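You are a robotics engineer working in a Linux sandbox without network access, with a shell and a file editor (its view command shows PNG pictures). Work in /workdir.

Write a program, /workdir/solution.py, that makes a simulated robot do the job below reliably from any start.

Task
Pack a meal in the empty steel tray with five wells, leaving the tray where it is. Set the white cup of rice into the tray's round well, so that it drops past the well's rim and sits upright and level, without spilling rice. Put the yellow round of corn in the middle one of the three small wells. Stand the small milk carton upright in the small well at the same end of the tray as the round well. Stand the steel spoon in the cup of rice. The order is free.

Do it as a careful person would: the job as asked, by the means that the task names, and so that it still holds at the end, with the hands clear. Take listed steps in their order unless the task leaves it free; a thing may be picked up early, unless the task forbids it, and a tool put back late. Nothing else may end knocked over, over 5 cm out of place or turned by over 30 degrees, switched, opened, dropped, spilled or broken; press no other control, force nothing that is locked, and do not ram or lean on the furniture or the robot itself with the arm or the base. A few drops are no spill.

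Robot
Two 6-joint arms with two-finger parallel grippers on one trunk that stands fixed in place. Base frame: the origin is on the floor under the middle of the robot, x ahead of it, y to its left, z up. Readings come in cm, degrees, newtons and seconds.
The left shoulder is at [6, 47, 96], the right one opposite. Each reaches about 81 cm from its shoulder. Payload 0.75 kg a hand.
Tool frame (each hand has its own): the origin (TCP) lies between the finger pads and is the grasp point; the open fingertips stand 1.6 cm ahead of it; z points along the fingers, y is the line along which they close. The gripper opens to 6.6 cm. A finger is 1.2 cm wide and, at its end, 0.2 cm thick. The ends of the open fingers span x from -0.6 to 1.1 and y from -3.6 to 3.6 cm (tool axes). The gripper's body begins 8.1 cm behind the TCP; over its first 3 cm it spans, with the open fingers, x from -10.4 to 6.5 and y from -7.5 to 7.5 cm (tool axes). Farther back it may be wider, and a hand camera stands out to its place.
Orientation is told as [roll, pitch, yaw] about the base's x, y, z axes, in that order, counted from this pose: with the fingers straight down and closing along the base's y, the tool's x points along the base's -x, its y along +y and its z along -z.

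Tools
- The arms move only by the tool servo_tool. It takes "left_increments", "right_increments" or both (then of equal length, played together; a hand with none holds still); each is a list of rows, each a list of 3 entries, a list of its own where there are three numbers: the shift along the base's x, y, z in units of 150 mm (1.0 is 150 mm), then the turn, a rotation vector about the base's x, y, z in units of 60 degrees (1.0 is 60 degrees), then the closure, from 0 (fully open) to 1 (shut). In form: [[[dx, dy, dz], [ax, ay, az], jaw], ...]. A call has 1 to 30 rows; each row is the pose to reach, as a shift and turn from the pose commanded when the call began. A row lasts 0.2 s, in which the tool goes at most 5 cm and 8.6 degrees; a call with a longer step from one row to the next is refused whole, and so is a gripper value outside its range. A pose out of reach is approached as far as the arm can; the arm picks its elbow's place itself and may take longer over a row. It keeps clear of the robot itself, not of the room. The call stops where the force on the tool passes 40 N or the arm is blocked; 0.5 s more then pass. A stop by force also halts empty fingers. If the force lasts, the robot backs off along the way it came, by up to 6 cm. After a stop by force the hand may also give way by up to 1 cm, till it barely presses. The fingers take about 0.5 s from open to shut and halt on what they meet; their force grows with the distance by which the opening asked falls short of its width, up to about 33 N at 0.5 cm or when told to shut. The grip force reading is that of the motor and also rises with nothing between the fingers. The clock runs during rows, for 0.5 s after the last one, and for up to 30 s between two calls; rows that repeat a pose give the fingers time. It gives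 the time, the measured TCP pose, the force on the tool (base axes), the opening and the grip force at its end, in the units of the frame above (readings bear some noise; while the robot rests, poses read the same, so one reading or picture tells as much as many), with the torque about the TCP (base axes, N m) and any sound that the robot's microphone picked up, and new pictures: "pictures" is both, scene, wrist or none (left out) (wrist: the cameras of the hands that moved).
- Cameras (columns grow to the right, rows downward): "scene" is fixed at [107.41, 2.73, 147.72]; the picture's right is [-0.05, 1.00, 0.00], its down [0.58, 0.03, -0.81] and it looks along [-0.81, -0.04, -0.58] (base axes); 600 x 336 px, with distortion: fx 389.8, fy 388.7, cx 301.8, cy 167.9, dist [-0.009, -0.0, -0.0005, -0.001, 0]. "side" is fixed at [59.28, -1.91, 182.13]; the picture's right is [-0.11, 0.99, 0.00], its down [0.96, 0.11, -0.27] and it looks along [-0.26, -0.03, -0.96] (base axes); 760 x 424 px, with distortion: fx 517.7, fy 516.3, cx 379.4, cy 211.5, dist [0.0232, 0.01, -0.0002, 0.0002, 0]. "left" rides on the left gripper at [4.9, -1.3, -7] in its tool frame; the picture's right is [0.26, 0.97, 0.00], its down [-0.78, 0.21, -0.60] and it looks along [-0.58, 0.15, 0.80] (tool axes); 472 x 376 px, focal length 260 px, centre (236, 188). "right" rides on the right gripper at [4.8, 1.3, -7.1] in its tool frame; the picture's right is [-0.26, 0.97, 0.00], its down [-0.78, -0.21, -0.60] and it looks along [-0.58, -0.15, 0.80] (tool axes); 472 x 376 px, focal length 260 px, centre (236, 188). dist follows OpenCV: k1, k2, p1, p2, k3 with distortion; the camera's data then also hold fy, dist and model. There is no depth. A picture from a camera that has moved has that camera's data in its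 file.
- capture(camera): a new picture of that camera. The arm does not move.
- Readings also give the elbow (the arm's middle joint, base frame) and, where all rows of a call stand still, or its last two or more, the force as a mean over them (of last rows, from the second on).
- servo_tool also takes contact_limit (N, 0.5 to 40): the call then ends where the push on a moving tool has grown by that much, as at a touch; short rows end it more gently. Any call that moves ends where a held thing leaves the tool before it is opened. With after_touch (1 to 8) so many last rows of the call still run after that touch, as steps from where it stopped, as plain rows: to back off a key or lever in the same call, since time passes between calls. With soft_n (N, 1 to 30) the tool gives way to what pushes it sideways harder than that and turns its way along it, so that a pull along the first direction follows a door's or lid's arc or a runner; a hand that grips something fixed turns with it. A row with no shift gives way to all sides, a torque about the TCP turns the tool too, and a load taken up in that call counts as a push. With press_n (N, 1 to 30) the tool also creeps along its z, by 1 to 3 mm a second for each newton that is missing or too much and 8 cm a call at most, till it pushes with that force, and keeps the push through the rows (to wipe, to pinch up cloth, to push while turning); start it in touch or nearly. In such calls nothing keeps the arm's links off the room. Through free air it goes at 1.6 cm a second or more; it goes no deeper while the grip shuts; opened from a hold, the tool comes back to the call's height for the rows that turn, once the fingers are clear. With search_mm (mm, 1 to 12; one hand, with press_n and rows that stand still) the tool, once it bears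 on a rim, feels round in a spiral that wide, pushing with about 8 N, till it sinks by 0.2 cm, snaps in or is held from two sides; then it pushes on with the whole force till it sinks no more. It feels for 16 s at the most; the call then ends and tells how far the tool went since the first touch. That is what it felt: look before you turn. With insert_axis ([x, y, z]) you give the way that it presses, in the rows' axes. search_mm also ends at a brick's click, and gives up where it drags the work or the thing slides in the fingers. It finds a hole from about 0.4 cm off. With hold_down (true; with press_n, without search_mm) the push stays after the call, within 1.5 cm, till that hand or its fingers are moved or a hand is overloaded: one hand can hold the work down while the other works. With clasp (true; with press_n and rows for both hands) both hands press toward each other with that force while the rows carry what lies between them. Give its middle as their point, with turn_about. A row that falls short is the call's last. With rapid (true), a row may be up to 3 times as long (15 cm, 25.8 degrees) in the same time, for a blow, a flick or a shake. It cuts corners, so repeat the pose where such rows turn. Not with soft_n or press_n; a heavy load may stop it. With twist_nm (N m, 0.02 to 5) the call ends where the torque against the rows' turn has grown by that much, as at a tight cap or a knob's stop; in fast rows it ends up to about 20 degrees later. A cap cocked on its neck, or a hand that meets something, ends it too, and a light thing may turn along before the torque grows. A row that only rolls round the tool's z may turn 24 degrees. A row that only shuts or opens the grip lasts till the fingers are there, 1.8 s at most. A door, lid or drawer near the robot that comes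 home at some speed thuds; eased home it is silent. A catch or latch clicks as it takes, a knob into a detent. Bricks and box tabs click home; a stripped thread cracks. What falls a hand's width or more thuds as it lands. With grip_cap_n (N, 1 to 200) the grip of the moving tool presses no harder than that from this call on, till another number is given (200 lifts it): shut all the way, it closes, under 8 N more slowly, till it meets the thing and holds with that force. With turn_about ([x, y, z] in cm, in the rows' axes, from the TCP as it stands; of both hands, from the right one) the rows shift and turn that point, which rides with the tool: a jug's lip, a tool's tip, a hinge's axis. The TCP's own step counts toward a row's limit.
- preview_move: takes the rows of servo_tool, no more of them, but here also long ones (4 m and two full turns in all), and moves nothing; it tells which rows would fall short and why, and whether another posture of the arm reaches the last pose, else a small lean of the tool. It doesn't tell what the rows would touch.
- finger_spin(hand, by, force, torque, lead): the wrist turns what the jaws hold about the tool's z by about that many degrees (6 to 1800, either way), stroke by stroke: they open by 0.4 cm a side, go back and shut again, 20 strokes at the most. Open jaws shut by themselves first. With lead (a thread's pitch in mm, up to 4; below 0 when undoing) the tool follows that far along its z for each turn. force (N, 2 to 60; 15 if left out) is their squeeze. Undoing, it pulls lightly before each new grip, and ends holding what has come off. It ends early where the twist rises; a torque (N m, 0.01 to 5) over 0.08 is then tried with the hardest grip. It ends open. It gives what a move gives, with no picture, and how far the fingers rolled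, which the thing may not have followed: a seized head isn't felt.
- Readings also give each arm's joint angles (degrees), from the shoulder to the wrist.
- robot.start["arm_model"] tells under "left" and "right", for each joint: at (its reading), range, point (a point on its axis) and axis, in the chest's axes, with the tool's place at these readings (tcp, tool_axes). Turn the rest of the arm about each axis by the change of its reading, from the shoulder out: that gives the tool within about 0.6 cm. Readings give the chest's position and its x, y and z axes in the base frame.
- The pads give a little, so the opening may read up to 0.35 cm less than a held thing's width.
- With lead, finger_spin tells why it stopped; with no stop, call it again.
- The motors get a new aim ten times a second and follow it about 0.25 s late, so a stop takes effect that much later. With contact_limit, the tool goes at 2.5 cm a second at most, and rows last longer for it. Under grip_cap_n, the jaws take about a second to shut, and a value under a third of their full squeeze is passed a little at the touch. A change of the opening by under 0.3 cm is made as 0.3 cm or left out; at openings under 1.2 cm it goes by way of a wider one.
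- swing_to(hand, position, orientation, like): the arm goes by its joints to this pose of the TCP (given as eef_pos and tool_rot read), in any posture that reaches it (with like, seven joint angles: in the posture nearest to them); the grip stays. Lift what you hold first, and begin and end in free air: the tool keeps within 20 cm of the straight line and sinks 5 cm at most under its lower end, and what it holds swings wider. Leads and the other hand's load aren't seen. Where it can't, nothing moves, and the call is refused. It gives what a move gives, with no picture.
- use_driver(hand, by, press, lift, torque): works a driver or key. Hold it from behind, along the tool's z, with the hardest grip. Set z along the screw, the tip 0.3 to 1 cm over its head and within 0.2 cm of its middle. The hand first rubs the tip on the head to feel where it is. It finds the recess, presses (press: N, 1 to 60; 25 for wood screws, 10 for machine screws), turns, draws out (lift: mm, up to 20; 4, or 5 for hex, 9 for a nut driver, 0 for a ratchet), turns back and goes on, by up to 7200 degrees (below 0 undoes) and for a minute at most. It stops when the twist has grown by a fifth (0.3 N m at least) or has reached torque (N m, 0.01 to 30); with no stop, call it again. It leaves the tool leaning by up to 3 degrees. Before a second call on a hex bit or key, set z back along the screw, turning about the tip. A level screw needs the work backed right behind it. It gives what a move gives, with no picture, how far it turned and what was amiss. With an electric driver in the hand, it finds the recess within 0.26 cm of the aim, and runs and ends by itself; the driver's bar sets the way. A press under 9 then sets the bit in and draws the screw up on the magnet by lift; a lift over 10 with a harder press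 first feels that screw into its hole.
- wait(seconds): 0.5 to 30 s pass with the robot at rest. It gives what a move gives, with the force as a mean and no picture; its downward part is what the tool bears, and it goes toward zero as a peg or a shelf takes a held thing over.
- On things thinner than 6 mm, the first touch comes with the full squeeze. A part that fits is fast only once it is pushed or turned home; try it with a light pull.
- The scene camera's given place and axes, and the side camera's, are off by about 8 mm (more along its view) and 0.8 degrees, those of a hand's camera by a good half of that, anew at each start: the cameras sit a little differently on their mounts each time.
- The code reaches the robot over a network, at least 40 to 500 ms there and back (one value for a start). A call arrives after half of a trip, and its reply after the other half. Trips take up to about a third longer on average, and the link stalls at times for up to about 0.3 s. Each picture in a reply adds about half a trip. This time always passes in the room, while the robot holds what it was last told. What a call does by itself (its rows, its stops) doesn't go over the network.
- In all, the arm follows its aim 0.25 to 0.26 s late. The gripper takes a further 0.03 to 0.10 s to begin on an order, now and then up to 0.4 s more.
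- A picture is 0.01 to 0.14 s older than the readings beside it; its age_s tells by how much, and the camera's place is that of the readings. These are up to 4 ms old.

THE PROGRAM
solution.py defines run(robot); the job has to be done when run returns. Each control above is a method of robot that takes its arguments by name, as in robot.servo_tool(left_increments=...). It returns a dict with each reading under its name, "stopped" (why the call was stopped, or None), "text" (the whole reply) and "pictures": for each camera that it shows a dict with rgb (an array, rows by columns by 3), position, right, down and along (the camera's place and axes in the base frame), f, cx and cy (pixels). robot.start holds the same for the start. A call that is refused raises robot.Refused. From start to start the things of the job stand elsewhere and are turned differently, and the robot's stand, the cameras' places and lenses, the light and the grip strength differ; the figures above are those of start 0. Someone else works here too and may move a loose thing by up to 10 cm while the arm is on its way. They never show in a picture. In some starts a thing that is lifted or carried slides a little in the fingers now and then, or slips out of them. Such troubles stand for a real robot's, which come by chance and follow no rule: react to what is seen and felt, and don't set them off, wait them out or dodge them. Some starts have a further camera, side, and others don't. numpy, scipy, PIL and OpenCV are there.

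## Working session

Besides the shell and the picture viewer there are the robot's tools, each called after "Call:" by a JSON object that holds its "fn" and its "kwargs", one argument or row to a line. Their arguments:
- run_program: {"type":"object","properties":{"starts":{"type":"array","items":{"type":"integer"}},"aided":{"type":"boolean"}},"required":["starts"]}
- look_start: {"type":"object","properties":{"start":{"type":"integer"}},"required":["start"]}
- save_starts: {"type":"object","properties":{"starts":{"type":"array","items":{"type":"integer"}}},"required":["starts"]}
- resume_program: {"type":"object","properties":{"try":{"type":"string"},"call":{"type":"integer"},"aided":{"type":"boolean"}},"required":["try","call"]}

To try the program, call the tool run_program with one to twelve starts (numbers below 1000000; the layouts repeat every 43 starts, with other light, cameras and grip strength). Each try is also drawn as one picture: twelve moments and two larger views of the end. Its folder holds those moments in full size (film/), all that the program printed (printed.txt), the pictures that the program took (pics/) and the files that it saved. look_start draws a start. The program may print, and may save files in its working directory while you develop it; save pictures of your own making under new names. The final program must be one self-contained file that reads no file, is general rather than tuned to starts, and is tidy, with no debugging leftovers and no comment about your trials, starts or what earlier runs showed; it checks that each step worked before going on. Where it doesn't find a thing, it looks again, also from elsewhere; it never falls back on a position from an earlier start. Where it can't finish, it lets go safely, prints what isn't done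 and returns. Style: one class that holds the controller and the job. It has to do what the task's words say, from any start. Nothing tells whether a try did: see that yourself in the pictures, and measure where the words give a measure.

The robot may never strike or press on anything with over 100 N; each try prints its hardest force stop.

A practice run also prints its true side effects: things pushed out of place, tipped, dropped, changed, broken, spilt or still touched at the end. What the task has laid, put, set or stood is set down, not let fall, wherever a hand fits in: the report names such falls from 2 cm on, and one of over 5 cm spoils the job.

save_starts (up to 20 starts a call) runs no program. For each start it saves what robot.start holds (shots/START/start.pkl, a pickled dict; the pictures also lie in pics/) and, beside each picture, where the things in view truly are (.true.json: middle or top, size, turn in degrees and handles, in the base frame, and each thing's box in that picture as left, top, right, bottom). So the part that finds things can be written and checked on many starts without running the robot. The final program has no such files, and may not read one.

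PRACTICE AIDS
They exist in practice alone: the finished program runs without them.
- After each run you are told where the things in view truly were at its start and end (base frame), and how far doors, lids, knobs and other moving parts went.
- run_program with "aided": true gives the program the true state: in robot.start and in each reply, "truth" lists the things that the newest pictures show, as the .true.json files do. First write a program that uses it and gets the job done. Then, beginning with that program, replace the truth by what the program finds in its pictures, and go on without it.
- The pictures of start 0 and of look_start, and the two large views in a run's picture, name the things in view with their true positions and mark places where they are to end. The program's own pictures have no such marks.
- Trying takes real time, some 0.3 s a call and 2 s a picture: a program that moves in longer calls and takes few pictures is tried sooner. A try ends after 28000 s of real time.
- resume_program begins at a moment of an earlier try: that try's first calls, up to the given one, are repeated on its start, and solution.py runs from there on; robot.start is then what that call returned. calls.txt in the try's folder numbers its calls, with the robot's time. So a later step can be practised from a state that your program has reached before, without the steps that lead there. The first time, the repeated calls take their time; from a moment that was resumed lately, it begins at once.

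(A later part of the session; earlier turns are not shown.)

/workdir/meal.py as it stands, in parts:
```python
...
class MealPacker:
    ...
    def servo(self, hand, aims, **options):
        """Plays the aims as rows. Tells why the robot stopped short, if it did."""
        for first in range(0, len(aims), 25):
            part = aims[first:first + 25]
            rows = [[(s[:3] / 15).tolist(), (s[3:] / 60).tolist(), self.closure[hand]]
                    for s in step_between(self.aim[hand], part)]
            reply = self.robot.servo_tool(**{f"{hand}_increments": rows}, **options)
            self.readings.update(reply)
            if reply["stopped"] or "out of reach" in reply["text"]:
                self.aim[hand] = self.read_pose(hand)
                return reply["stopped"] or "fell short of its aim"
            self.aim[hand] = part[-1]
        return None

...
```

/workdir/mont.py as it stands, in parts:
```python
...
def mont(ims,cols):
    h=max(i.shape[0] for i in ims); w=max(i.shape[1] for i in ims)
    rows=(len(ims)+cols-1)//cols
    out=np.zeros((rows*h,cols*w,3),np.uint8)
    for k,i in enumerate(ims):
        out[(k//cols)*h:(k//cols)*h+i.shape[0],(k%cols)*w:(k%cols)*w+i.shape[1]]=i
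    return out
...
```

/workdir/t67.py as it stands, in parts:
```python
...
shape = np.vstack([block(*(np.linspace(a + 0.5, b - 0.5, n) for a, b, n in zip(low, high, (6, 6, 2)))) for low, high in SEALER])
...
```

Call:
{"fn": "run_program", "kwargs": {
  "starts": [33,34,35,36,37,38,39,40,41,42]
}}

```text
start 33: the program ran to its end; ended at 462 s after 242 calls; force stops 3, the hardest at 40 N; side effects: portion milk tipped; portion milk was dropped, not set down; small plain milk carton was let fall 13 cm into its place; picture: runs/036_start33/film.png
truly, at the start (base frame, cm): rice measuring cup middle [33.8, -22.3, 88.5], turned 31.0 degrees; left meal tray round well top [65.6, 3.8, 85.3], turned 87.0 degrees; corn round middle [42.5, 27.5, 86.8], turned -117.0 degrees; left meal tray middle small well top [56.5, -5.8, 85.3], turned 87.0 degrees; small plain milk carton middle [31.2, 10.7, 89.7], turned -47.0 degrees; left meal tray corner well top [65.8, -6.2, 85.3], turned 87.0 degrees; tasting spoon middle [31.8, -6.3, 85.2], turned 83.0 degrees; cup sealer lever middle [65.2, -35.0, 110.3], turned to -0.0 degrees (shut 0.0, open 63.0); steel meal tray middle [56.8, -0.4, 87.3], turned 87.0 degrees; counter cloth middle [39.3, 41.9, 85.1], its own corners [[49.5, 35.9, 85.1], [49.4, 36.1, 85.3], [29.4, 36.4, 85.2], [29.4, 36.1, 85.1]], 52% lying open; cup sealer switch middle [48.7, -49.5, 89.0], turned to 0.0 degrees (shut 0.0, open 90.0)
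truly, at the end (base frame, cm): rice measuring cup middle [65.4, 4.8, 88.9], turned 86.0 degrees; left meal tray round well top [65.2, 4.3, 85.3], turned 89.0 degrees; corn round middle [56.6, -5.4, 87.1], turned -149.0 degrees; left meal tray middle small well top [56.4, -5.5, 85.3], turned 89.0 degrees; small plain milk carton middle [44.1, 14.8, 86.6], turned -104.0 degrees; left meal tray corner well top [65.7, -5.7, 85.3], turned 89.0 degrees; tasting spoon middle [61.5, 4.4, 93.1], turned 8.0 degrees; counter cloth middle [39.3, 41.9, 85.1], its own corners [[49.5, 35.9, 85.1], [49.4, 36.1, 85.3], [29.4, 36.4, 85.2], [29.4, 36.1, 85.1]], 52% lying open; cup sealer switch middle [48.7, -49.5, 89.0], turned to 0.0 degrees (shut 0.0, open 90.0); cup sealer lever middle [65.2, -35.0, 110.3], turned to -0.0 degrees (shut 0.0, open 63.0); label printer start button middle [58.3, 50.0, 93.2], slid to -0.0 (shut 0.0, open 0.5)
truly, parts that move: cup sealer lever turns from 0 (shut) to 63 (open) degrees: -0 at the start, -0 to -0 on the way, -0 at the end; cup sealer switch turns from 0 (shut) to 90 (open) degrees: 0 at the start, 0 to 0 on the way, 0 at the end; label printer start button slides from 0 (shut) to 5 (open) mm: -0 at the start, -0 to -0 on the way, -0 at the end; packing counter third column first drawer slides from 0 (shut) to 432 (open) mm: 0 at the start, 0 to 0 on the way, 0 at the end; sealing film roll turns from 0 (shut) to 360 (open) degrees: 0 at the start, 0 to 0 on the way, 0 at the end
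Setback: the left arm stopped in row 7 (left hand): the force on the tool passed its limit at 40 N (the readings are from after the stop).
Setback: the right arm stopped in row 9 (right hand): the held thing left the tool.
Setback: there is no safe way to move the carton.
Setback: there is no safe way to move the carton.
Setback: there is no safe way to move the carton.
Setback: there is no safe way to move the carton.
Not done: the carton.

start 34: the program ran to its end; ended at 318 s after 164 calls; force stops 0; side effects: none; picture: runs/036_start34/film.png
truly, at the start (base frame, cm): rice measuring cup middle [54.5, -18.3, 88.5], turned -51.0 degrees; left meal tray round well top [51.6, 0.4, 85.3], turned -90.0 degrees; corn round middle [47.6, 27.2, 86.8], turned -94.0 degrees; left meal tray middle small well top [60.2, 10.4, 85.3], turned -90.0 degrees; small plain milk carton middle [38.1, 23.4, 89.7], turned 75.0 degrees; left meal tray corner well top [50.9, 10.4, 85.3], turned -90.0 degrees; tasting spoon middle [40.1, 3.2, 85.2], turned -84.0 degrees; cup sealer switch middle [48.7, -54.5, 89.0], turned to 0.0 degrees (shut 0.0, open 90.0); counter cloth middle [39.4, 36.9, 85.1], its own corners [[49.5, 30.9, 85.1], [49.4, 31.1, 85.3], [29.4, 31.4, 85.2], [29.4, 31.1, 85.1]], 52% lying open; steel meal tray middle [60.2, 5.0, 87.3], turned -90.0 degrees; cup sealer lever middle [65.2, -40.0, 110.3], turned to -0.0 degrees (shut 0.0, open 63.0)
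truly, at the end (base frame, cm): rice measuring cup middle [51.2, 0.7, 88.9], turned -50.0 degrees; left meal tray round well top [51.5, 0.6, 85.3], turned -90.0 degrees; corn round middle [60.3, 10.4, 87.1], turned -74.0 degrees; left meal tray middle small well top [60.1, 10.5, 85.3], turned -90.0 degrees; small plain milk carton middle [50.9, 9.9, 90.1], turned 90.0 degrees; tasting spoon middle [47.2, 0.1, 93.6], turned 7.0 degrees; counter cloth middle [39.4, 36.9, 85.1], its own corners [[49.5, 30.9, 85.1], [49.4, 31.1, 85.3], [29.4, 31.4, 85.2], [29.4, 31.1, 85.1]], 52% lying open; label printer start button middle [58.3, 45.0, 93.2], slid to -0.0 (shut 0.0, open 0.5); cup sealer lever middle [65.2, -40.0, 110.3], turned to -0.0 degrees (shut 0.0, open 63.0); cup sealer switch middle [48.7, -54.5, 89.0], turned to 0.0 degrees (shut 0.0, open 90.0)
truly, parts that move: cup sealer switch turns from 0 (shut) to 90 (open) degrees: 0 at the start, 0 to 0 on the way, 0 at the end; cup sealer lever turns from 0 (shut) to 63 (open) degrees: -0 at the start, -0 to -0 on the way, -0 at the end; label printer start button slides from 0 (shut) to 5 (open) mm: -0 at the start, -0 to -0 on the way, -0 at the end; packing counter third column first drawer slides from 0 (shut) to 432 (open) mm: 0 at the start, 0 to 0 on the way, 0 at the end; sealing film roll turns from 0 (shut) to 360 (open) degrees: 0 at the start, 0 to 0 on the way, 0 at the end
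The meal is packed.

start 35: the program ran to its end; ended at 404 s after 176 calls; force stops 0; side effects: none; picture: runs/036_start35/film.png
truly, at the start (base frame, cm): rice measuring cup middle [52.0, -21.7, 88.5], turned 115.0 degrees; left meal tray round well top [54.8, -4.6, 85.3], turned -90.0 degrees; corn round middle [54.0, 22.8, 86.8], turned 2.0 degrees; left meal tray middle small well top [63.4, 5.4, 85.3], turned -90.0 degrees; small plain milk carton middle [36.9, 18.9, 89.7], turned 90.0 degrees; left meal tray corner well top [54.1, 5.4, 85.3], turned -90.0 degrees; tasting spoon middle [42.1, 3.5, 85.2], turned 85.0 degrees; cup sealer switch middle [53.7, -59.5, 89.0], turned to 0.0 degrees (shut 0.0, open 90.0); counter cloth middle [44.4, 31.8, 85.1], its own corners [[54.5, 25.9, 85.1], [54.4, 26.1, 85.3], [34.4, 26.4, 85.2], [34.5, 26.1, 85.1]], 52% lying open; cup sealer lever middle [70.2, -45.0, 110.3], turned to -0.0 degrees (shut 0.0, open 63.0)
truly, at the end (base frame, cm): rice measuring cup middle [55.2, -4.6, 88.9], turned 116.0 degrees; left meal tray round well top [54.9, -4.6, 85.3], turned -90.0 degrees; corn round middle [63.6, 5.3, 87.1], turned 32.0 degrees; left meal tray middle small well top [63.5, 5.4, 85.3], turned -90.0 degrees; small plain milk carton middle [54.8, 4.9, 90.1], turned 90.0 degrees; left meal tray corner well top [54.2, 5.4, 85.3], turned -90.0 degrees; tasting spoon middle [51.5, -3.4, 93.3], turned -10.0 degrees; counter cloth middle [44.4, 31.8, 85.1], its own corners [[54.5, 25.9, 85.1], [54.4, 26.1, 85.3], [34.4, 26.4, 85.2], [34.5, 26.1, 85.1]], 52% lying open; label printer start button middle [63.3, 40.0, 93.2], slid to -0.0 (shut 0.0, open 0.5); cup sealer switch middle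 [53.7, -59.5, 89.0], turned to 0.0 degrees (shut 0.0, open 90.0); cup sealer lever middle [70.2, -45.0, 110.3], turned to -0.0 degrees (shut 0.0, open 63.0)
truly, parts that move: cup sealer switch turns from 0 (shut) to 90 (open) degrees: 0 at the start, 0 to 0 on the way, 0 at the end; cup sealer lever turns from 0 (shut) to 63 (open) degrees: -0 at the start, -0 to -0 on the way, -0 at the end; label printer start button slides from 0 (shut) to 5 (open) mm: -0 at the start, -0 to -0 on the way, -0 at the end; packing counter third column first drawer slides from 0 (shut) to 432 (open) mm: 0 at the start, 0 to 0 on the way, 0 at the end; sealing film roll turns from 0 (shut) to 360 (open) degrees: 0 at the start, 0 to 0 on the way, 0 at the end
The meal is packed.

start 36: the program ran to its end; ended at 365 s after 163 calls; force stops 0; side effects: none; picture: runs/036_start36/film.png
truly, at the start (base frame, cm): rice measuring cup middle [46.0, -27.9, 88.5], turned 175.0 degrees; left meal tray round well top [40.2, 0.4, 85.3], turned -90.0 degrees; corn round middle [45.0, 24.6, 86.8], turned 85.0 degrees; left meal tray middle small well top [48.8, 10.4, 85.3], turned -90.0 degrees; small plain milk carton middle [35.4, 22.2, 89.7], turned 1.0 degrees; left meal tray corner well top [39.5, 10.4, 85.3], turned -90.0 degrees; tasting spoon middle [39.4, -9.8, 85.2], turned -1.0 degrees; steel meal tray middle [48.8, 5.0, 87.3], turned -90.0 degrees; counter cloth middle [39.4, 36.8, 85.1], its own corners [[49.5, 30.9, 85.1], [49.4, 31.1, 85.3], [29.4, 31.4, 85.2], [29.5, 31.1, 85.1]], 52% lying open
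truly, at the end (base frame, cm): rice measuring cup middle [40.6, 0.4, 88.9], turned 177.0 degrees; left meal tray round well top [40.3, 0.4, 85.3], turned -90.0 degrees; corn round middle [49.0, 10.2, 87.1], turned -140.0 degrees; left meal tray middle small well top [48.9, 10.4, 85.3], turned -90.0 degrees; small plain milk carton middle [39.5, 10.6, 90.1], turned 1.0 degrees; left meal tray corner well top [39.6, 10.4, 85.3], turned -90.0 degrees; tasting spoon middle [39.2, 4.5, 92.8], turned -70.0 degrees; counter cloth middle [39.4, 36.8, 85.1], its own corners [[49.5, 30.9, 85.1], [49.4, 31.1, 85.3], [29.4, 31.4, 85.2], [29.5, 31.1, 85.1]], 52% lying open; cup sealer lever middle [65.2, -40.0, 110.3], turned to -0.0 degrees (shut 0.0, open 63.0); cup sealer switch middle [48.7, -54.5, 89.0], turned to 0.0 degrees (shut 0.0, open 90.0); label printer start button middle [58.3, 45.0, 93.2], slid to -0.0 (shut 0.0, open 0.5); steel meal tray middle [48.9, 5.0, 87.3], turned -90.0 degrees
truly, parts that move: label printer start button slides from 0 (shut) to 5 (open) mm: -0 at the start, -0 to -0 on the way, -0 at the end; cup sealer lever turns from 0 (shut) to 63 (open) degrees: -0 at the start, -0 to -0 on the way, -0 at the end; packing counter third column first drawer slides from 0 (shut) to 432 (open) mm: 0 at the start, 0 to 0 on the way, 0 at the end; cup sealer switch turns from 0 (shut) to 90 (open) degrees: 0 at the start, 0 to 0 on the way, 0 at the end
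The meal is packed.

start 37: the program ran to its end; ended at 333 s after 172 calls; force stops 0; side effects: none; picture: runs/036_start37/film.png
truly, at the start (base frame, cm): rice measuring cup middle [45.1, -27.0, 88.5], turned -158.0 degrees; left meal tray round well top [47.6, 7.4, 85.3], turned -172.0 degrees; corn round middle [51.7, 23.5, 86.8], turned -54.0 degrees; left meal tray middle small well top [58.7, 0.3, 85.3], turned -172.0 degrees; small plain milk carton middle [32.6, 8.3, 89.7], turned 18.0 degrees; left meal tray corner well top [57.5, 9.5, 85.3], turned -172.0 degrees; tasting spoon middle [34.2, -12.3, 85.2], turned -93.0 degrees; steel meal tray middle [53.4, -0.5, 87.3], turned -172.0 degrees; cup sealer lever middle [65.2, -35.0, 110.3], turned to -0.0 degrees (shut 0.0, open 63.0); counter cloth middle [39.4, 41.8, 85.1], its own corners [[49.5, 35.9, 85.1], [49.4, 36.1, 85.3], [29.4, 36.4, 85.2], [29.5, 36.1, 85.1]], 52% lying open
truly, at the end (base frame, cm): rice measuring cup middle [47.8, 7.8, 88.9], turned -158.0 degrees; left meal tray round well top [47.7, 7.6, 85.3], turned -172.0 degrees; corn round middle [59.0, 0.4, 87.1], turned -107.0 degrees; left meal tray middle small well top [58.8, 0.4, 85.3], turned -172.0 degrees; small plain milk carton middle [57.8, 9.3, 90.1], turned -23.0 degrees; left meal tray corner well top [57.5, 9.6, 85.3], turned -172.0 degrees; tasting spoon middle [51.8, 8.4, 92.1], turned -176.0 degrees; counter cloth middle [39.4, 41.8, 85.1], its own corners [[49.5, 35.9, 85.1], [49.4, 36.1, 85.3], [29.4, 36.4, 85.2], [29.5, 36.1, 85.1]], 52% lying open; cup sealer switch middle [48.7, -49.5, 89.0], turned to 0.0 degrees (shut 0.0, open 90.0); cup sealer lever middle [65.2, -35.0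, 110.3], turned to -0.0 degrees (shut 0.0, open 63.0); label printer start button middle [58.3, 50.0, 93.2], slid to -0.0 (shut 0.0, open 0.5)
truly, parts that move: cup sealer lever turns from 0 (shut) to 63 (open) degrees: -0 at the start, -0 to -0 on the way, -0 at the end; label printer start button slides from 0 (shut) to 5 (open) mm: -0 at the start, -0 to -0 on the way, -0 at the end; cup sealer switch turns from 0 (shut) to 90 (open) degrees: 0 at the start, 0 to 0 on the way, 0 at the end; packing counter third column first drawer slides from 0 (shut) to 432 (open) mm: 0 at the start, 0 to 0 on the way, 0 at the end; sealing film roll turns from 0 (shut) to 360 (open) degrees: 0 at the start, 0 to 0 on the way, 0 at the end
The meal is packed.

start 38: the program ran to its end; ended at 360 s after 194 calls; force stops 0; side effects: none; picture: runs/036_start38/film.png
truly, at the start (base frame, cm): rice measuring cup middle [34.0, -8.4, 88.5], turned -98.0 degrees; left meal tray round well top [68.0, 21.3, 85.3], turned 77.0 degrees; corn round middle [43.7, 41.2, 86.8], turned 52.0 degrees; left meal tray middle small well top [57.4, 13.5, 85.3], turned 77.0 degrees; small plain milk carton middle [32.8, 20.0, 89.7], turned -135.0 degrees; left meal tray corner well top [66.4, 11.4, 85.3], turned 77.0 degrees; tasting spoon middle [38.6, 10.6, 85.2], turned 90.0 degrees; counter cloth middle [39.4, 51.8, 85.1], its own corners [[49.5, 45.9, 85.1], [49.4, 46.1, 85.3], [29.4, 46.4, 85.2], [29.5, 46.1, 85.1]], 52% lying open; steel meal tray middle [58.6, 18.8, 87.3], turned 77.0 degrees; cup sealer lever middle [65.2, -25.0, 110.3], turned to -0.0 degrees (shut 0.0, open 63.0)
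truly, at the end (base frame, cm): rice measuring cup middle [68.0, 21.5, 88.9], turned -98.0 degrees; left meal tray round well top [68.1, 21.2, 85.3], turned 77.0 degrees; corn round middle [57.3, 13.5, 87.1], turned 22.0 degrees; left meal tray middle small well top [57.4, 13.5, 85.3], turned 77.0 degrees; small plain milk carton middle [66.4, 11.6, 90.1], turned 167.0 degrees; left meal tray corner well top [66.5, 11.3, 85.3], turned 77.0 degrees; tasting spoon middle [69.8, 18.4, 91.6], turned 129.0 degrees; cup sealer switch middle [48.7, -39.5, 89.0], turned to 0.0 degrees (shut 0.0, open 90.0); counter cloth middle [39.4, 51.8, 85.1], its own corners [[49.5, 45.9, 85.1], [49.4, 46.1, 85.3], [29.4, 46.4, 85.2], [29.5, 46.1, 85.1]], 52% lying open; cup sealer lever middle [65.2, -25.0, 110.3], turned to -0.0 degrees (shut 0.0, open 63.0); steel meal tray middle [58.7, 18.7, 87.3], turned 77.0 degrees
truly, parts that move: cup sealer lever turns from 0 (shut) to 63 (open) degrees: -0 at the start, -0 to -0 on the way, -0 at the end; cup sealer switch turns from 0 (shut) to 90 (open) degrees: 0 at the start, 0 to 0 on the way, 0 at the end; label printer start button slides from 0 (shut) to 5 (open) mm: -0 at the start, -0 to -0 on the way, -0 at the end; packing counter third column first drawer slides from 0 (shut) to 432 (open) mm: 0 at the start, 0 to 0 on the way, 0 at the end; sealing film roll turns from 0 (shut) to 360 (open) degrees: 0 at the start, 0 to 0 on the way, 0 at the end
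Setback: the left arm stopped in row 9 (left hand): the held thing left the tool.
The meal is packed.

start 39: the program ran to its end; ended at 425 s after 193 calls; force stops 0; side effects: none; picture: runs/036_start39/film.png
truly, at the start (base frame, cm): rice measuring cup middle [42.5, -34.7, 88.5], turned 14.0 degrees; left meal tray round well top [51.1, -14.3, 85.3], turned -91.0 degrees; corn round middle [45.5, 19.8, 86.8], turned 11.0 degrees; left meal tray middle small well top [59.9, -4.5, 85.3], turned -91.0 degrees; small plain milk carton middle [36.0, 5.8, 89.7], turned 53.0 degrees; left meal tray corner well top [50.6, -4.3, 85.3], turned -91.0 degrees; tasting spoon middle [35.8, -11.6, 85.2], turned 146.0 degrees; cup sealer lever middle [65.2, -45.0, 110.3], turned to -0.0 degrees (shut 0.0, open 63.0); counter cloth middle [39.4, 31.8, 85.1], its own corners [[49.5, 25.9, 85.1], [49.4, 26.1, 85.3], [29.4, 26.4, 85.2], [29.5, 26.1, 85.1]], 52% lying open; steel meal tray middle [59.8, -9.9, 87.3], turned -91.0 degrees; cup sealer switch middle [48.7, -59.5, 89.0], turned to 0.0 degrees (shut 0.0, open 90.0)
truly, at the end (base frame, cm): rice measuring cup middle [51.5, -14.8, 88.9], turned 12.0 degrees; left meal tray round well top [51.2, -14.7, 85.3], turned -91.0 degrees; corn round middle [59.8, -4.7, 87.1], turned 32.0 degrees; left meal tray middle small well top [59.9, -4.8, 85.3], turned -91.0 degrees; small plain milk carton middle [50.7, -4.4, 90.1], turned 0.0 degrees; left meal tray corner well top [50.6, -4.7, 85.3], turned -91.0 degrees; tasting spoon middle [55.4, -17.2, 93.0], turned 144.0 degrees; counter cloth middle [39.4, 31.8, 85.1], its own corners [[49.5, 25.9, 85.1], [49.4, 26.1, 85.3], [29.4, 26.4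, 85.2], [29.5, 26.1, 85.1]], 52% lying open; label printer start button middle [58.3, 40.0, 93.2], slid to -0.0 (shut 0.0, open 0.5); cup sealer lever middle [65.2, -45.0, 110.3], turned to -0.0 degrees (shut 0.0, open 63.0); cup sealer switch middle [48.7, -59.5, 89.0], turned to 0.0 degrees (shut 0.0, open 90.0)
truly, parts that move: cup sealer lever turns from 0 (shut) to 63 (open) degrees: -0 at the start, -0 to -0 on the way, -0 at the end; cup sealer switch turns from 0 (shut) to 90 (open) degrees: 0 at the start, 0 to 0 on the way, 0 at the end; label printer start button slides from 0 (shut) to 5 (open) mm: -0 at the start, -0 to -0 on the way, -0 at the end; packing counter third column first drawer slides from 0 (shut) to 432 (open) mm: 0 at the start, 0 to 0 on the way, 0 at the end; sealing film roll turns from 0 (shut) to 360 (open) degrees: 0 at the start, 0 to 0 on the way, 0 at the end
The meal is packed.

start 40: the program ran to its end; ended at 497 s after 240 calls; force stops 0; side effects: none; picture: runs/036_start40/film.png
truly, at the start (base frame, cm): rice measuring cup middle [35.4, -22.4, 88.5], turned -4.0 degrees; left meal tray round well top [49.7, -4.6, 85.3], turned -90.0 degrees; corn round middle [45.6, 16.2, 86.8], turned -42.0 degrees; left meal tray middle small well top [58.3, 5.4, 85.3], turned -90.0 degrees; small plain milk carton middle [31.4, 12.0, 89.7], turned -28.0 degrees; left meal tray corner well top [49.0, 5.4, 85.3], turned -90.0 degrees; tasting spoon middle [34.5, -1.4, 85.2], turned 25.0 degrees; counter cloth middle [39.4, 31.8, 85.1], its own corners [[49.5, 25.9, 85.1], [49.4, 26.1, 85.3], [29.4, 26.4, 85.2], [29.5, 26.1, 85.1]], 52% lying open; steel meal tray middle [58.3, 0.0, 87.3], turned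 -90.0 degrees
truly, at the end (base frame, cm): rice measuring cup middle [33.7, -16.8, 89.4], turned 18.0 degrees; left meal tray round well top [49.7, -4.6, 85.3], turned -90.0 degrees; corn round middle [58.2, 5.5, 87.1], turned -18.0 degrees; left meal tray middle small well top [58.3, 5.4, 85.3], turned -90.0 degrees; small plain milk carton middle [49.2, 4.8, 90.1], turned 0.0 degrees; left meal tray corner well top [49.0, 5.4, 85.3], turned -90.0 degrees; tasting spoon middle [34.5, -1.4, 85.2], turned 25.0 degrees; counter cloth middle [39.4, 31.8, 85.1], its own corners [[49.5, 25.9, 85.1], [49.4, 26.1, 85.3], [29.4, 26.4, 85.2], [29.5, 26.1, 85.1]], 52% lying open; label printer start button middle [58.3, 40.0, 93.2], slid to -0.0 (shut 0.0, open 0.5); cup sealer lever middle [65.2, -45.0, 110.3], turned to -0.0 degrees (shut 0.0, open 63.0); cup sealer switch middle [48.7, -59.5, 89.0], turned to 0.0 degrees (shut 0.0, open 90.0)
truly, parts that move: label printer start button slides from 0 (shut) to 5 (open) mm: -0 at the start, -0 to -0 on the way, -0 at the end; cup sealer lever turns from 0 (shut) to 63 (open) degrees: -0 at the start, -0 to -0 on the way, -0 at the end; cup sealer switch turns from 0 (shut) to 90 (open) degrees: 0 at the start, 0 to 0 on the way, 0 at the end; packing counter third column first drawer slides from 0 (shut) to 432 (open) mm: 0 at the start, 0 to 0 on the way, 0 at the end; sealing film roll turns from 0 (shut) to 360 (open) degrees: 0 at the start, 0 to 0 on the way, 0 at the end
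Setback: the cup can't be set down as it is held.
Setback: the cup can't be set down as it is held.
Not done: the cup, the spoon.

start 41: the program ran to its end; ended at 396 s after 206 calls; force stops 0; side effects: none; picture: runs/036_start41/film.png
truly, at the start (base frame, cm): rice measuring cup middle [45.3, -34.0, 88.5], turned 91.0 degrees; left meal tray round well top [57.7, 0.0, 85.3], turned 132.0 degrees; corn round middle [47.3, 17.1, 86.8], turned -114.0 degrees; left meal tray middle small well top [57.9, -13.2, 85.3], turned 132.0 degrees; small plain milk carton middle [32.0, 12.1, 89.7], turned -14.0 degrees; left meal tray corner well top [64.8, -7.0, 85.3], turned 132.0 degrees; tasting spoon middle [32.1, -5.4, 85.2], turned 90.0 degrees; counter cloth middle [39.4, 31.9, 85.1], its own corners [[49.5, 25.9, 85.1], [49.4, 26.1, 85.3], [29.4, 26.4, 85.2], [29.4, 26.1, 85.1]], 52% lying open; steel meal tray middle [54.3, -9.2, 87.3], turned 132.0 degrees
truly, at the end (base frame, cm): rice measuring cup middle [57.8, -0.2, 88.9], turned 85.0 degrees; left meal tray round well top [57.8, 0.0, 85.3], turned 131.0 degrees; corn round middle [57.9, -13.3, 87.1], turned -135.0 degrees; left meal tray middle small well top [58.0, -13.2, 85.3], turned 131.0 degrees; small plain milk carton middle [65.4, -6.9, 90.1], turned -43.0 degrees; tasting spoon middle [53.8, 0.7, 93.4], turned -7.0 degrees; counter cloth middle [39.4, 31.9, 85.1], its own corners [[49.5, 25.9, 85.1], [49.4, 26.1, 85.3], [29.4, 26.4, 85.2], [29.4, 26.1, 85.1]], 52% lying open; label printer start button middle [58.3, 40.0, 93.2], slid to -0.0 (shut 0.0, open 0.5); cup sealer lever middle [65.2, -45.0, 110.3], turned to -0.0 degrees (shut 0.0, open 63.0);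 cup sealer switch middle [48.7, -59.5, 89.0], turned to 0.0 degrees (shut 0.0, open 90.0); steel meal tray middle [54.4, -9.1, 87.3], turned 131.0 degrees
truly, parts that move: cup sealer lever turns from 0 (shut) to 63 (open) degrees: -0 at the start, -0 to -0 on the way, -0 at the end; cup sealer switch turns from 0 (shut) to 90 (open) degrees: 0 at the start, 0 to 0 on the way, 0 at the end; label printer start button slides from 0 (shut) to 5 (open) mm: -0 at the start, -0 to -0 on the way, -0 at the end; packing counter third column first drawer slides from 0 (shut) to 432 (open) mm: 0 at the start, 0 to 0 on the way, 0 at the end; sealing film roll turns from 0 (shut) to 360 (open) degrees: 0 at the start, 0 to 0 on the way, 0 at the end
The meal is packed.

start 42: the program ran to its end; ended at 500 s after 228 calls; force stops 0; side effects: none; picture: runs/036_start42/film.png
truly, at the start (base frame, cm): rice measuring cup middle [48.5, 5.2, 88.5], turned 30.0 degrees; left meal tray round well top [62.5, 32.0, 85.3], turned 100.0 degrees; corn round middle [49.2, 53.0, 86.8], turned 82.0 degrees; left meal tray middle small well top [55.7, 20.7, 85.3], turned 100.0 degrees; small plain milk carton middle [45.0, 43.4, 89.7], turned 100.0 degrees; left meal tray corner well top [64.9, 22.3, 85.3], turned 100.0 degrees; tasting spoon middle [32.7, 28.0, 85.2], turned -104.0 degrees; cup sealer switch middle [48.7, -29.5, 89.0], turned to 0.0 degrees (shut 0.0, open 90.0)
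truly, at the end (base frame, cm): rice measuring cup middle [62.8, 31.5, 88.9], turned 42.0 degrees; left meal tray round well top [62.7, 31.8, 85.3], turned 99.0 degrees; corn round middle [56.1, 20.6, 87.1], turned 88.0 degrees; left meal tray middle small well top [55.9, 20.5, 85.3], turned 99.0 degrees; small plain milk carton middle [64.9, 21.8, 90.1], turned 130.0 degrees; left meal tray corner well top [65.0, 22.1, 85.3], turned 99.0 degrees; tasting spoon middle [59.7, 28.9, 93.1], turned 35.0 degrees; cup sealer switch middle [48.7, -29.5, 89.0], turned to 0.0 degrees (shut 0.0, open 90.0); steel meal tray middle [55.0, 25.9, 87.3], turned 99.0 degrees; cup sealer lever middle [65.2, -15.0, 110.3], turned to -0.0 degrees (shut 0.0, open 63.0); counter cloth middle [39.4, 61.8, 85.1], its own corners [[49.5, 55.9, 85.1], [49.4, 56.1, 85.3], [29.4, 56.4, 85.2], [29.5, 56.1, 85.1]], 52% lying open
truly, parts that move: cup sealer switch turns from 0 (shut) to 90 (open) degrees: 0 at the start, 0 to 0 on the way, 0 at the end; cup sealer lever turns from 0 (shut) to 63 (open) degrees: -0 at the start, -0 to -0 on the way, -0 at the end; label printer start button slides from 0 (shut) to 5 (open) mm: -0 at the start, -0 to -0 on the way, -0 at the end; packing counter third column first drawer slides from 0 (shut) to 432 (open) mm: 0 at the start, 0 to 0 on the way, 0 at the end; sealing film roll turns from 0 (shut) to 360 (open) degrees: 0 at the start, 0 to 0 on the way, 0 at the end; packing counter third column second drawer slides from 0 (shut) to 432 (open) mm: 0 at the start, 0 to 0 on the way, 0 at the end
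Setback: the left arm stopped in row 7 (left hand): the held thing left the tool.
Setback: the left arm stopped in row 10 (left hand): the held thing left the tool.
Setback: the left arm stopped in row 7 (left hand): the held thing left the tool.
The meal is packed.
```

View /workdir/runs/036_start40/film.png

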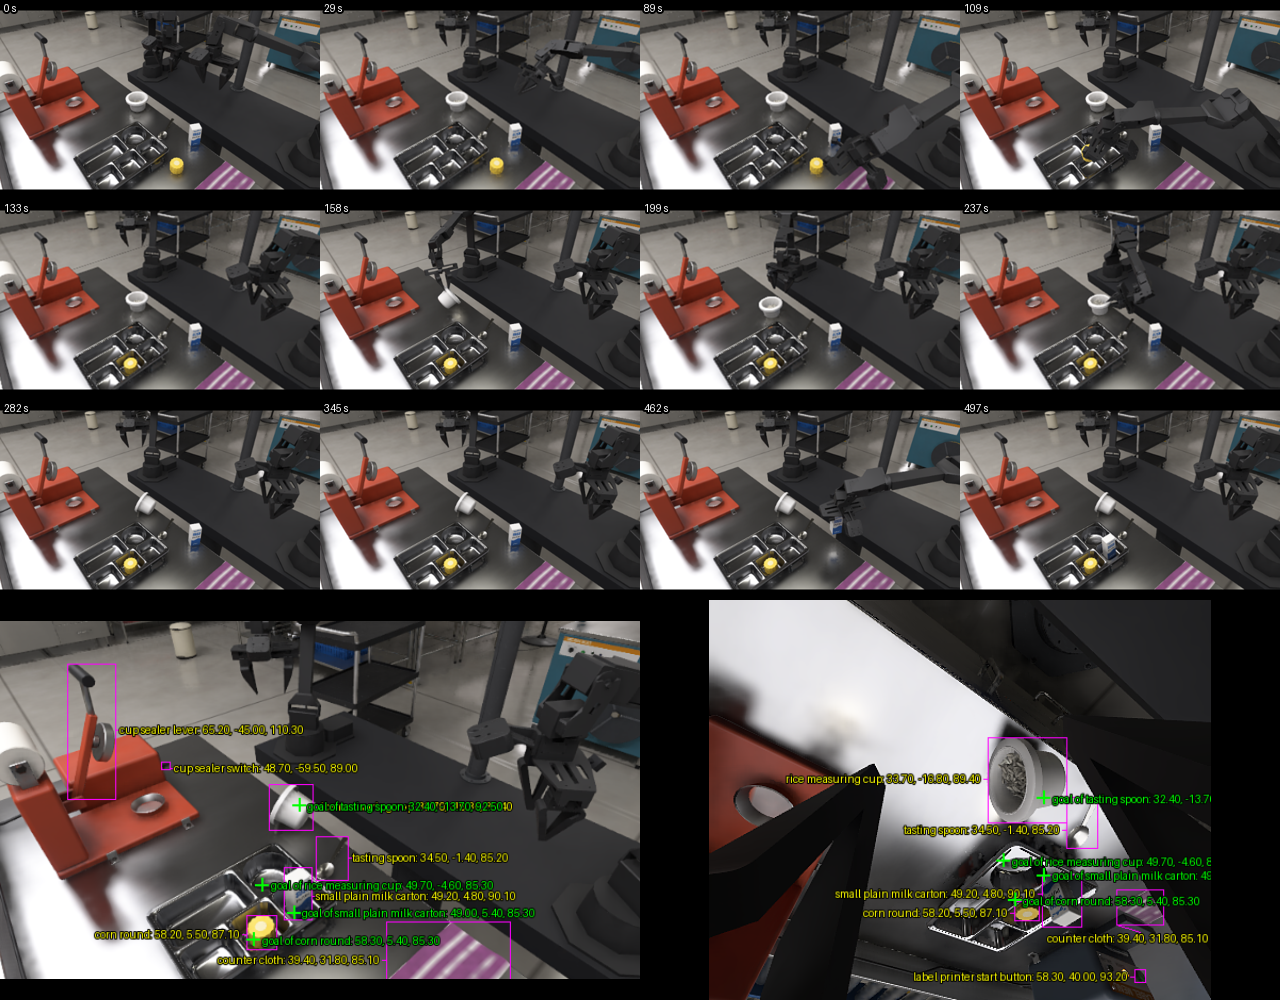

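View /workdir/runs/036_start33/film.png

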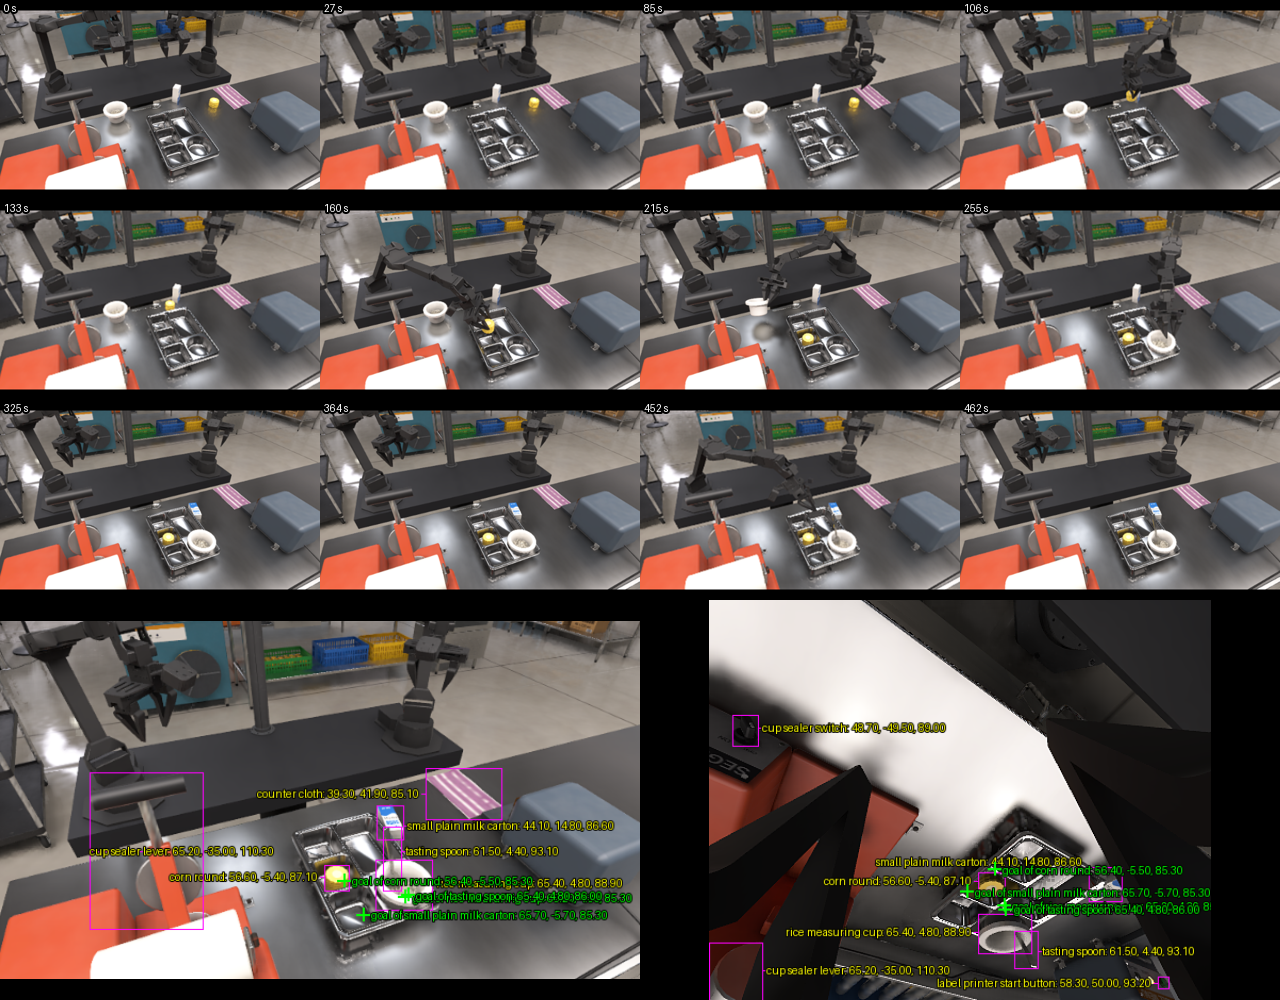

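```bash
cd /workdir; cat harness.py devrun.py; cat runs/036_start40/calls.txt | tr '\n' ';' | sed 's/servo_tool/S/g; s/capture/c/g; s/ s / /g' | cut -c1-3500
```

```text
"""development: records a run, and replays it"""
import pickle, sys, cv2, numpy as np, traceback, time
def pack(rep):
    d=dict(rep); d['pictures']={n:{**p,'rgb':cv2.imencode('.png',np.asarray(p['rgb']))[1]} for n,p in (rep.get('pictures') or {}).items()}; return d
def unpack(rep):
    d=dict(rep); d['pictures']={n:{**p,'rgb':cv2.imdecode(p['rgb'],1)} for n,p in rep['pictures'].items()}; return d
class Recorder:
    def __init__(s,robot,drop=()):
        s.r=robot; s.start=dict(robot.start); s.Refused=robot.Refused
        s.start['pictures']={n:p for n,p in s.start['pictures'].items() if n not in drop}
        s.log=[('start',{},pack(s.start))]; s.truth={}; s.note(s.start)
    def note(s,rep):
        for t in rep.get('truth') or []: s.truth[t['name']]=t
    def __getattr__(s,name):
        def call(**kw):
            rep=getattr(s.r,name)(**kw); s.log.append((name,kw,pack(rep))); s.note(rep); return rep
        return call
    def save(s): pickle.dump(s.log,open('log.pkl','wb'))
class End(BaseException): pass
class Replay:
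    class Refused(Exception): pass
    def __init__(s,path,drop=()):
        s.log=pickle.load(open(path+'/log.pkl','rb')); s.start=unpack(s.log[0][2]); s.k=0; s.truth={}; s.note(s.start)
        s.start['pictures']={n:p for n,p in s.start['pictures'].items() if n not in drop}
    note=Recorder.note
    def next(s,name,**kw):
        s.k+=1
        if s.k>=len(s.log) or s.log[s.k][0]!=name or kw.get('camera')!=s.log[s.k][1].get('camera'): raise End(s.k)
        rep=unpack(s.log[s.k][2]); s.note(rep); return rep
    def __getattr__(s,name): return lambda **kw: s.next(name,**kw)
def record(robot,job,drop=()):
    r=Recorder(robot,drop); out=sys.stdout; sys.stdout=open('out.txt','w')
    try: job(r)
    except Exception: traceback.print_exc(file=sys.stdout); print('CRASH',traceback.format_exc()[-300:],file=out)
    finally: r.save(); sys.stdout.close(); sys.stdout=out
"""development: the program with a log"""
import meal, harness, time, sys, pickle, numpy as np
from meal import *
np.set_printoptions(precision=2,suppress=True,linewidth=170)
KEY={'cup':'rice measuring cup','corn':'corn round','carton':'small plain milk carton','spoon':'tasting spoon','tray':'steel meal tray'}
def fmt(m,name,x):
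    if isinstance(x,Record):
        return f"{x.hand} m{x.margin:.2f} pick{x.pick[:3,3]} t{angle_from_up(-x.pick[:3,2]):.0f} put{x.put[:3,3]} t{angle_from_up(-x.put[:3,2]):.0f} e{x.early} {'RELAY' if x.spot is not None else ''}"
    if isinstance(x,np.ndarray) and x.shape==(4,4):
        c=carry(x,np.array([[0,0,{'cup':3.5,'corn':1.8,'carton':4.75,'spoon':0.3,'tray':2.3}[name]]]))[0]
        s=f"{c} y{yaw_of(x):.0f} t{angle_from_up(x[:3,2]):.0f}"
        t=m.robot.truth.get(KEY[name])
        if t: s+=f" TRUE d{c-t['centre']} y{t['yaw']:.0f} t{t.get('tilt')}"
        return s
    if isinstance(x,(float,np.floating)): return f'{x:.2f}'
    return str(x)
class Logged(MealPacker):
    def log(s,tag,name,*what):
        print(f"[{getattr(s.robot,'k',None) if isinstance(s.robot,harness.Replay) else len(s.robot.log)-1} t{s.readings['t']:.0f}]",tag,name,*[fmt(s,name,x) for x in what],flush=True)
    out=None
    def dump(s,kind,name,pose,views,**kw):
        if s.out is None: s.out=[]
        s.out.append(dict(kind=kind,k=s.robot.k if isinstance(s.robot,harness.Replay) else len(s.robot.log)-1,name=name,pose=pose,poses=dict(s.poses),station=s.station,views=[slim(v) for v in views],truth=s.robot.truth.get(KEY[name]),
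            all_truth=dict(s.robot.truth),tools={h:s.tool(h) for h in HANDS},held=dict(s.held),**kw))
    def fit_thing(s,name,guess,views,spread):
        f=super().fit_thing(name,guess,views,spread)
        if sys._getframe(1).f_code.co_name=='adjust': s.dump('adjust',name,f[0],views,prior=guess)
        return f
    def fit_settled(s,name,views):
        f=super().fit_settled(name,views); s.dump('settled',name,f[0],views); return f
    def fit_load(s,n,tool,pose,views):
        f=super().fit_load(n,tool,pose,views); s.dump("load",n,f[0],views,prior=pose,tool=tool,lik=f[1]); return f
    def search(s,name,views,within=True):
        f=super().search(name,views,within)
        if within is True: s.dump('search',name,f[0],views)
        return f
def slim(v):
    if not hasattr(v,'png'): v.png=cv2.imencode('.png',(v.rgb*255+.5).astype(np.uint8))[1]
    return dict(name=v.name,rgb=v.png,pose=v.pose,focal=v.focal,centre=v.centre,lens=v.lens,free=np.packbits(v.free>0.5))
def finish(m):
    t=time.process_time()
    try: m.pack()
    finally: pickle.dump(m.out,open('looks.pkl','wb'))
    print('cpu',round(time.process_time()-t),'t',m.readings['t'])
def job(r): finish(Logged(r))

class Fooled(Logged):
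    """believes things elsewhere, as if someone had moved them"""
    done=None; modes=()
    def fool(s,name):
        rng=np.random.default_rng(int(abs(s.poses[name][0,3])*1000))
        for _ in range(100):
            a=rng.uniform(0,6.28); d=rng.uniform(3,10); p=stepped(s.poses[name],(d*np.cos(a),d*np.sin(a),0,0,0,rng.uniform(-20,20)))
            pts=carry(p,hull_points(name))
            if s.distance(pts,(name,'counter')).min()>2 and p[0,3]>s.station[0]+COUNTER_FRONT+2:
                print('FOOL',name,step_between(s.poses[name],p)); s.poses[name]=p; return
    def choose_plan(s,names):
        s.done=s.done or set()
        if 'move' in s.modes and names[0] not in s.done: s.done.add(names[0]); s.fool(names[0])
        return super().choose_plan(names)
    def hover(s,hand,spot):
        name=s.held[hand][0]
        if 'tray' in s.modes and spot is None and ('tray',name) not in s.done:
            s.done.add(('tray',name)); T=s.poses['tray']; rng=np.random.default_rng(int(T[0,3]*1000))
            a=rng.uniform(1.5,4.7); d=rng.uniform(2,8); N=stepped(T,(d*np.cos(a),d*np.sin(a),0,0,0,rng.uniform(-15,15))); D=N@inverse(T)
            print('FOOL tray',step_between(T,N))
            for n in [n for n in THINGS if s.in_place(n)]+['tray']: s.poses[n]=D@s.poses[n]
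            s.tray_found_at=D@s.tray_found_at
        if 'drop' in s.modes and name in ('corn','carton') and ('drop',name) not in s.done:
            s.done.add(('drop',name)); tool=s.tool(hand); best=None
            for sign in (1,-1):
                a=sign*(60 if name=='corn' else 45)
                goal=lifted(stepped(tool,(0,0,0,*(a*tool[:3,1]))),-2.5 if name=='corn' else -3.5)
                sc=min(joints_for(hand,goal[None])[1][0],s.body_room(hand,goal[None])[0])
                if best is None or sc>best[0]: best=sc,goal
            print('DROP',name,best[0])
            if best[0]>0.5:
                s.creep(hand,best[1]); s.grip(hand,OPENING); raise Setback('dropped on purpose')
        return super().hover(hand,spot)
def fooled(modes):
    def job(r):
        m=Fooled(r); m.modes=modes; finish(m)
    return job
1 1.3 S;2 4.1 S;3 5.2 S;4 8.0 S;5 8.1 c;6 8.2 c;7 8.4 c;8 8.5 c;9 19.2 S;10 19.2 c;11 23.5 S;12 23.6 c;13 28.6 S;14 28.7 c;15 31.9 S;16 32.0 c;17 37.4 S;18 43.1 S;19 44.2 S;20 44.3 c;21 50.4 S;22 52.7 S;23 52.8 c;24 56.8 S;25 56.9 c;26 59.9 S;27 60.0 c;28 65.4 S;29 88.6 S;30 88.6 c;31 90.3 S;32 92.5 S;33 92.5 c;34 94.2 S;35 95.8 S;36 96.8 S;37 98.4 S;38 99.3 S;39 101.7 S;40 104.3 S;41 104.3 c;42 104.5 c;43 104.8 c;44 108.5 S;45 108.6 c;46 108.8 c;47 109.0 c;48 110.5 S;49 112.0 S;50 113.0 S;51 114.0 S;52 115.5 S;53 117.1 S;54 118.1 S;55 119.5 S;56 122.1 S;57 123.4 S;58 125.8 S;59 125.8 c;60 126.0 c;61 126.2 c;62 133.4 S;63 134.8 S;64 140.4 S;65 141.4 S;66 141.4 c;67 143.3 S;68 145.5 S;69 145.6 c;70 147.5 S;71 149.0 S;72 150.6 S;73 151.6 S;74 152.6 S;75 154.7 S;76 157.8 S;77 157.9 c;78 158.1 c;79 158.3 c;80 161.3 S;81 166.2 S;82 166.3 c;83 166.5 c;84 166.7 c;85 168.7 S;86 169.7 S;87 170.7 S;88 172.2 S;89 173.8 S;90 177.4 S;91 178.7 S;92 181.3 S;93 182.7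 S;94 186.8 S;95 186.9 c;96 187.1 c;97 187.3 c;98 195.3 S;99 198.7 S;100 198.7 c;101 200.4 S;102 202.4 S;103 203.3 S;104 203.4 c;105 205.3 S;106 206.9 S;107 208.5 S;108 210.6 S;109 213.5 S;110 213.6 c;111 213.8 c;112 214.0 c;113 217.8 S;114 219.9 S;115 224.4 S;116 224.5 c;117 224.7 c;118 224.8 c;119 227.9 S;120 229.5 S;121 230.5 S;122 232.1 S;123 233.6 S;124 237.2 S;125 238.6 S;126 241.1 S;127 242.5 S;128 246.2 S;129 246.3 c;130 246.5 c;131 246.7 c;132 252.0 S;133 252.0 c;134 252.2 c;135 255.5 S;136 255.5 c;137 259.8 S;138 259.9 c;139 265.0 S;140 265.1 c;141 271.5 S;142 271.6 c;143 274.9 S;144 276.1 S;145 281.5 S;146 281.6 c;147 281.7 c;148 281.9 c;149 282.1 c;150 291.9 S;151 292.7 S;152 292.8 c;153 297.0 S;154 297.1 c;155 302.6 S;156 302.6 c;157 305.9 S;158 306.0 c;159 311.4 S;160 317.1 S;161 318.1 S;162 318.3 c;163 324.2 S;164 326.6 S;165 326.6 c;166 329.5 S;167 329.6 c;168 333.7 S;169 333.7 c;170 338.3 S;171 344.7 c;172 344.9 c;173 348.1 S;174 348.2 c;175 352.4 S;176 352.5 c;177 357.6 S;178 357.6 c;179 364.6 S;180 364.7 c;181 368.1 S;182 369.2 S;183 374.7 S;184 374.8 c;185 374.9 c;186 375.1 c;187 375.3 c;188 385.4 S;189 386.1 S;190 386.2 c;191 390.5 S;192 390.5 c;193 395.6 S;194 395.7 c;195 399.8 S;196 399.8 c;197 405.2 S;198 410.9 S;199 411.9 S;200 412.0 c;201 417.9 S;202 420.2 S;203 420.3 c;204 426.1 S;205 426.2 c;206 429.5 S;207 429.5 c;208 434.9 S;209 447.1 S;210 447.1 c;211 449.1 S;212 451.3 S;213 451.3 c;214 453.3 S;215 454.9 S;216 456.5 S;217 459.4 S;218 461.8 S;219 461.9 c;220 462.1 c;221 462.4 c;222 466.6 S;223 470.5 S;224 470.6 c;225 470.8 c;226 470.9 c;227 473.6 S;228 475.2 S;229 476.8 S;230 478.4 S;231 479.3 S;232 482.9 S;233 484.3 S;234 486.6 S;235 488.0 S;236 490.0 S;237 490.0 c;238 490.2 c;239 490.4 c;240 497.0 S;
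```

```bash
cd /workdir; ls runs/036_start40/pics | grep png | tr '\n' ' '; cat runs/036_start40/pics/*79_right.json 2>/dev/null | head -40; cat mont.py | head -20
```

```text
000_left.png 000_right.png 000_scene.png 000_side.png 006_scene.png 007_side.png 008_left.png 009_right.png 012_left.png 014_left.png 017_left.png 019_left.png 025_right.png 029_right.png 032_right.png 034_right.png 039_left.png 042_left.png 052_scene.png 053_side.png 054_left.png 056_scene.png 057_side.png 058_left.png 072_left.png 073_scene.png 074_side.png 081_right.png 084_right.png 094_scene.png 095_side.png 096_right.png 100_scene.png 101_side.png 102_right.png 115_right.png 116_scene.png 117_side.png 121_right.png 125_right.png 132_scene.png 133_side.png 134_right.png 138_scene.png 139_side.png 140_right.png 152_right.png 153_scene.png 154_side.png 156_scene.png 157_side.png 159_right.png 161_right.png 163_right.png 166_right.png 170_scene.png 171_side.png 172_left.png 173_right.png 176_left.png 179_left.png 181_left.png 183_left.png 188_right.png 191_right.png 193_right.png 195_right.png 198_scene.png 199_side.png 201_right.png 203_right.png 205_right.png 208_right.png 212_scene.png 213_side.png 214_left.png 215_right.png 218_left.png 220_left.png 223_left.png 225_left.png 229_right.png 233_right.png 235_right.png 237_right.png 241_left.png 244_left.png 250_scene.png 251_side.png 252_left.png 255_scene.png 256_side.png 257_left.png 268_left.png 269_scene.png 270_side.png import sys,cv2,numpy as np,pickle
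def mont(ims,cols):
    h=max(i.shape[0] for i in ims); w=max(i.shape[1] for i in ims)
    rows=(len(ims)+cols-1)//cols
    out=np.zeros((rows*h,cols*w,3),np.uint8)
    for k,i in enumerate(ims):
        out[(k//cols)*h:(k//cols)*h+i.shape[0],(k%cols)*w:(k%cols)*w+i.shape[1]]=i
    return out
if __name__=='__main__':
    cam=sys.argv[1]; ss=[int(x) for x in sys.argv[3:]]
    ims=[]
    for s in ss:
        st=pickle.load(open(f'shots/{s}/start.pkl','rb'))
        im=st['pictures'][cam]['rgb'][:,:,::-1].copy()
        cv2.putText(im,str(s),(5,20),0,0.7,(0,255,0),2); ims.append(im)
    cv2.imwrite(sys.argv[2],mont(ims,3))
```

```bash
cd /workdir; cat > pm.py <<'E'
import sys,cv2,numpy as np
from mont import mont
run=sys.argv[1]; cols=int(sys.argv[2]); ims=[]
for n in sys.argv[3:]:
    crop=None
    if '@' in n: n,c=n.split('@'); crop=[int(x) for x in c.split(',')]
    im=cv2.imread(f'runs/{run}/pics/{n}.png')
    if crop: im=im[crop[1]:crop[3],crop[0]:crop[2]]
    s=min(400/im.shape[1],320/im.shape[0]); im=cv2.resize(im,None,fx=s,fy=s,interpolation=cv2.INTER_CUBIC)
    cv2.putText(im,n,(5,18),0,0.6,(0,255,0),2); ims.append(im)
cv2.imwrite('v/a.png',mont(ims,cols))
E
python pm.py 036_start40 4 084_right 096_right 094_scene@180,80,380,240 100_scene@180,80,380,240 102_right 125_right 134_right 132_scene@180,80,380,240 138_scene@180,80,380,240 140_right 152_right 153_scene@180,80,380,240
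```

```text
(no output)
```

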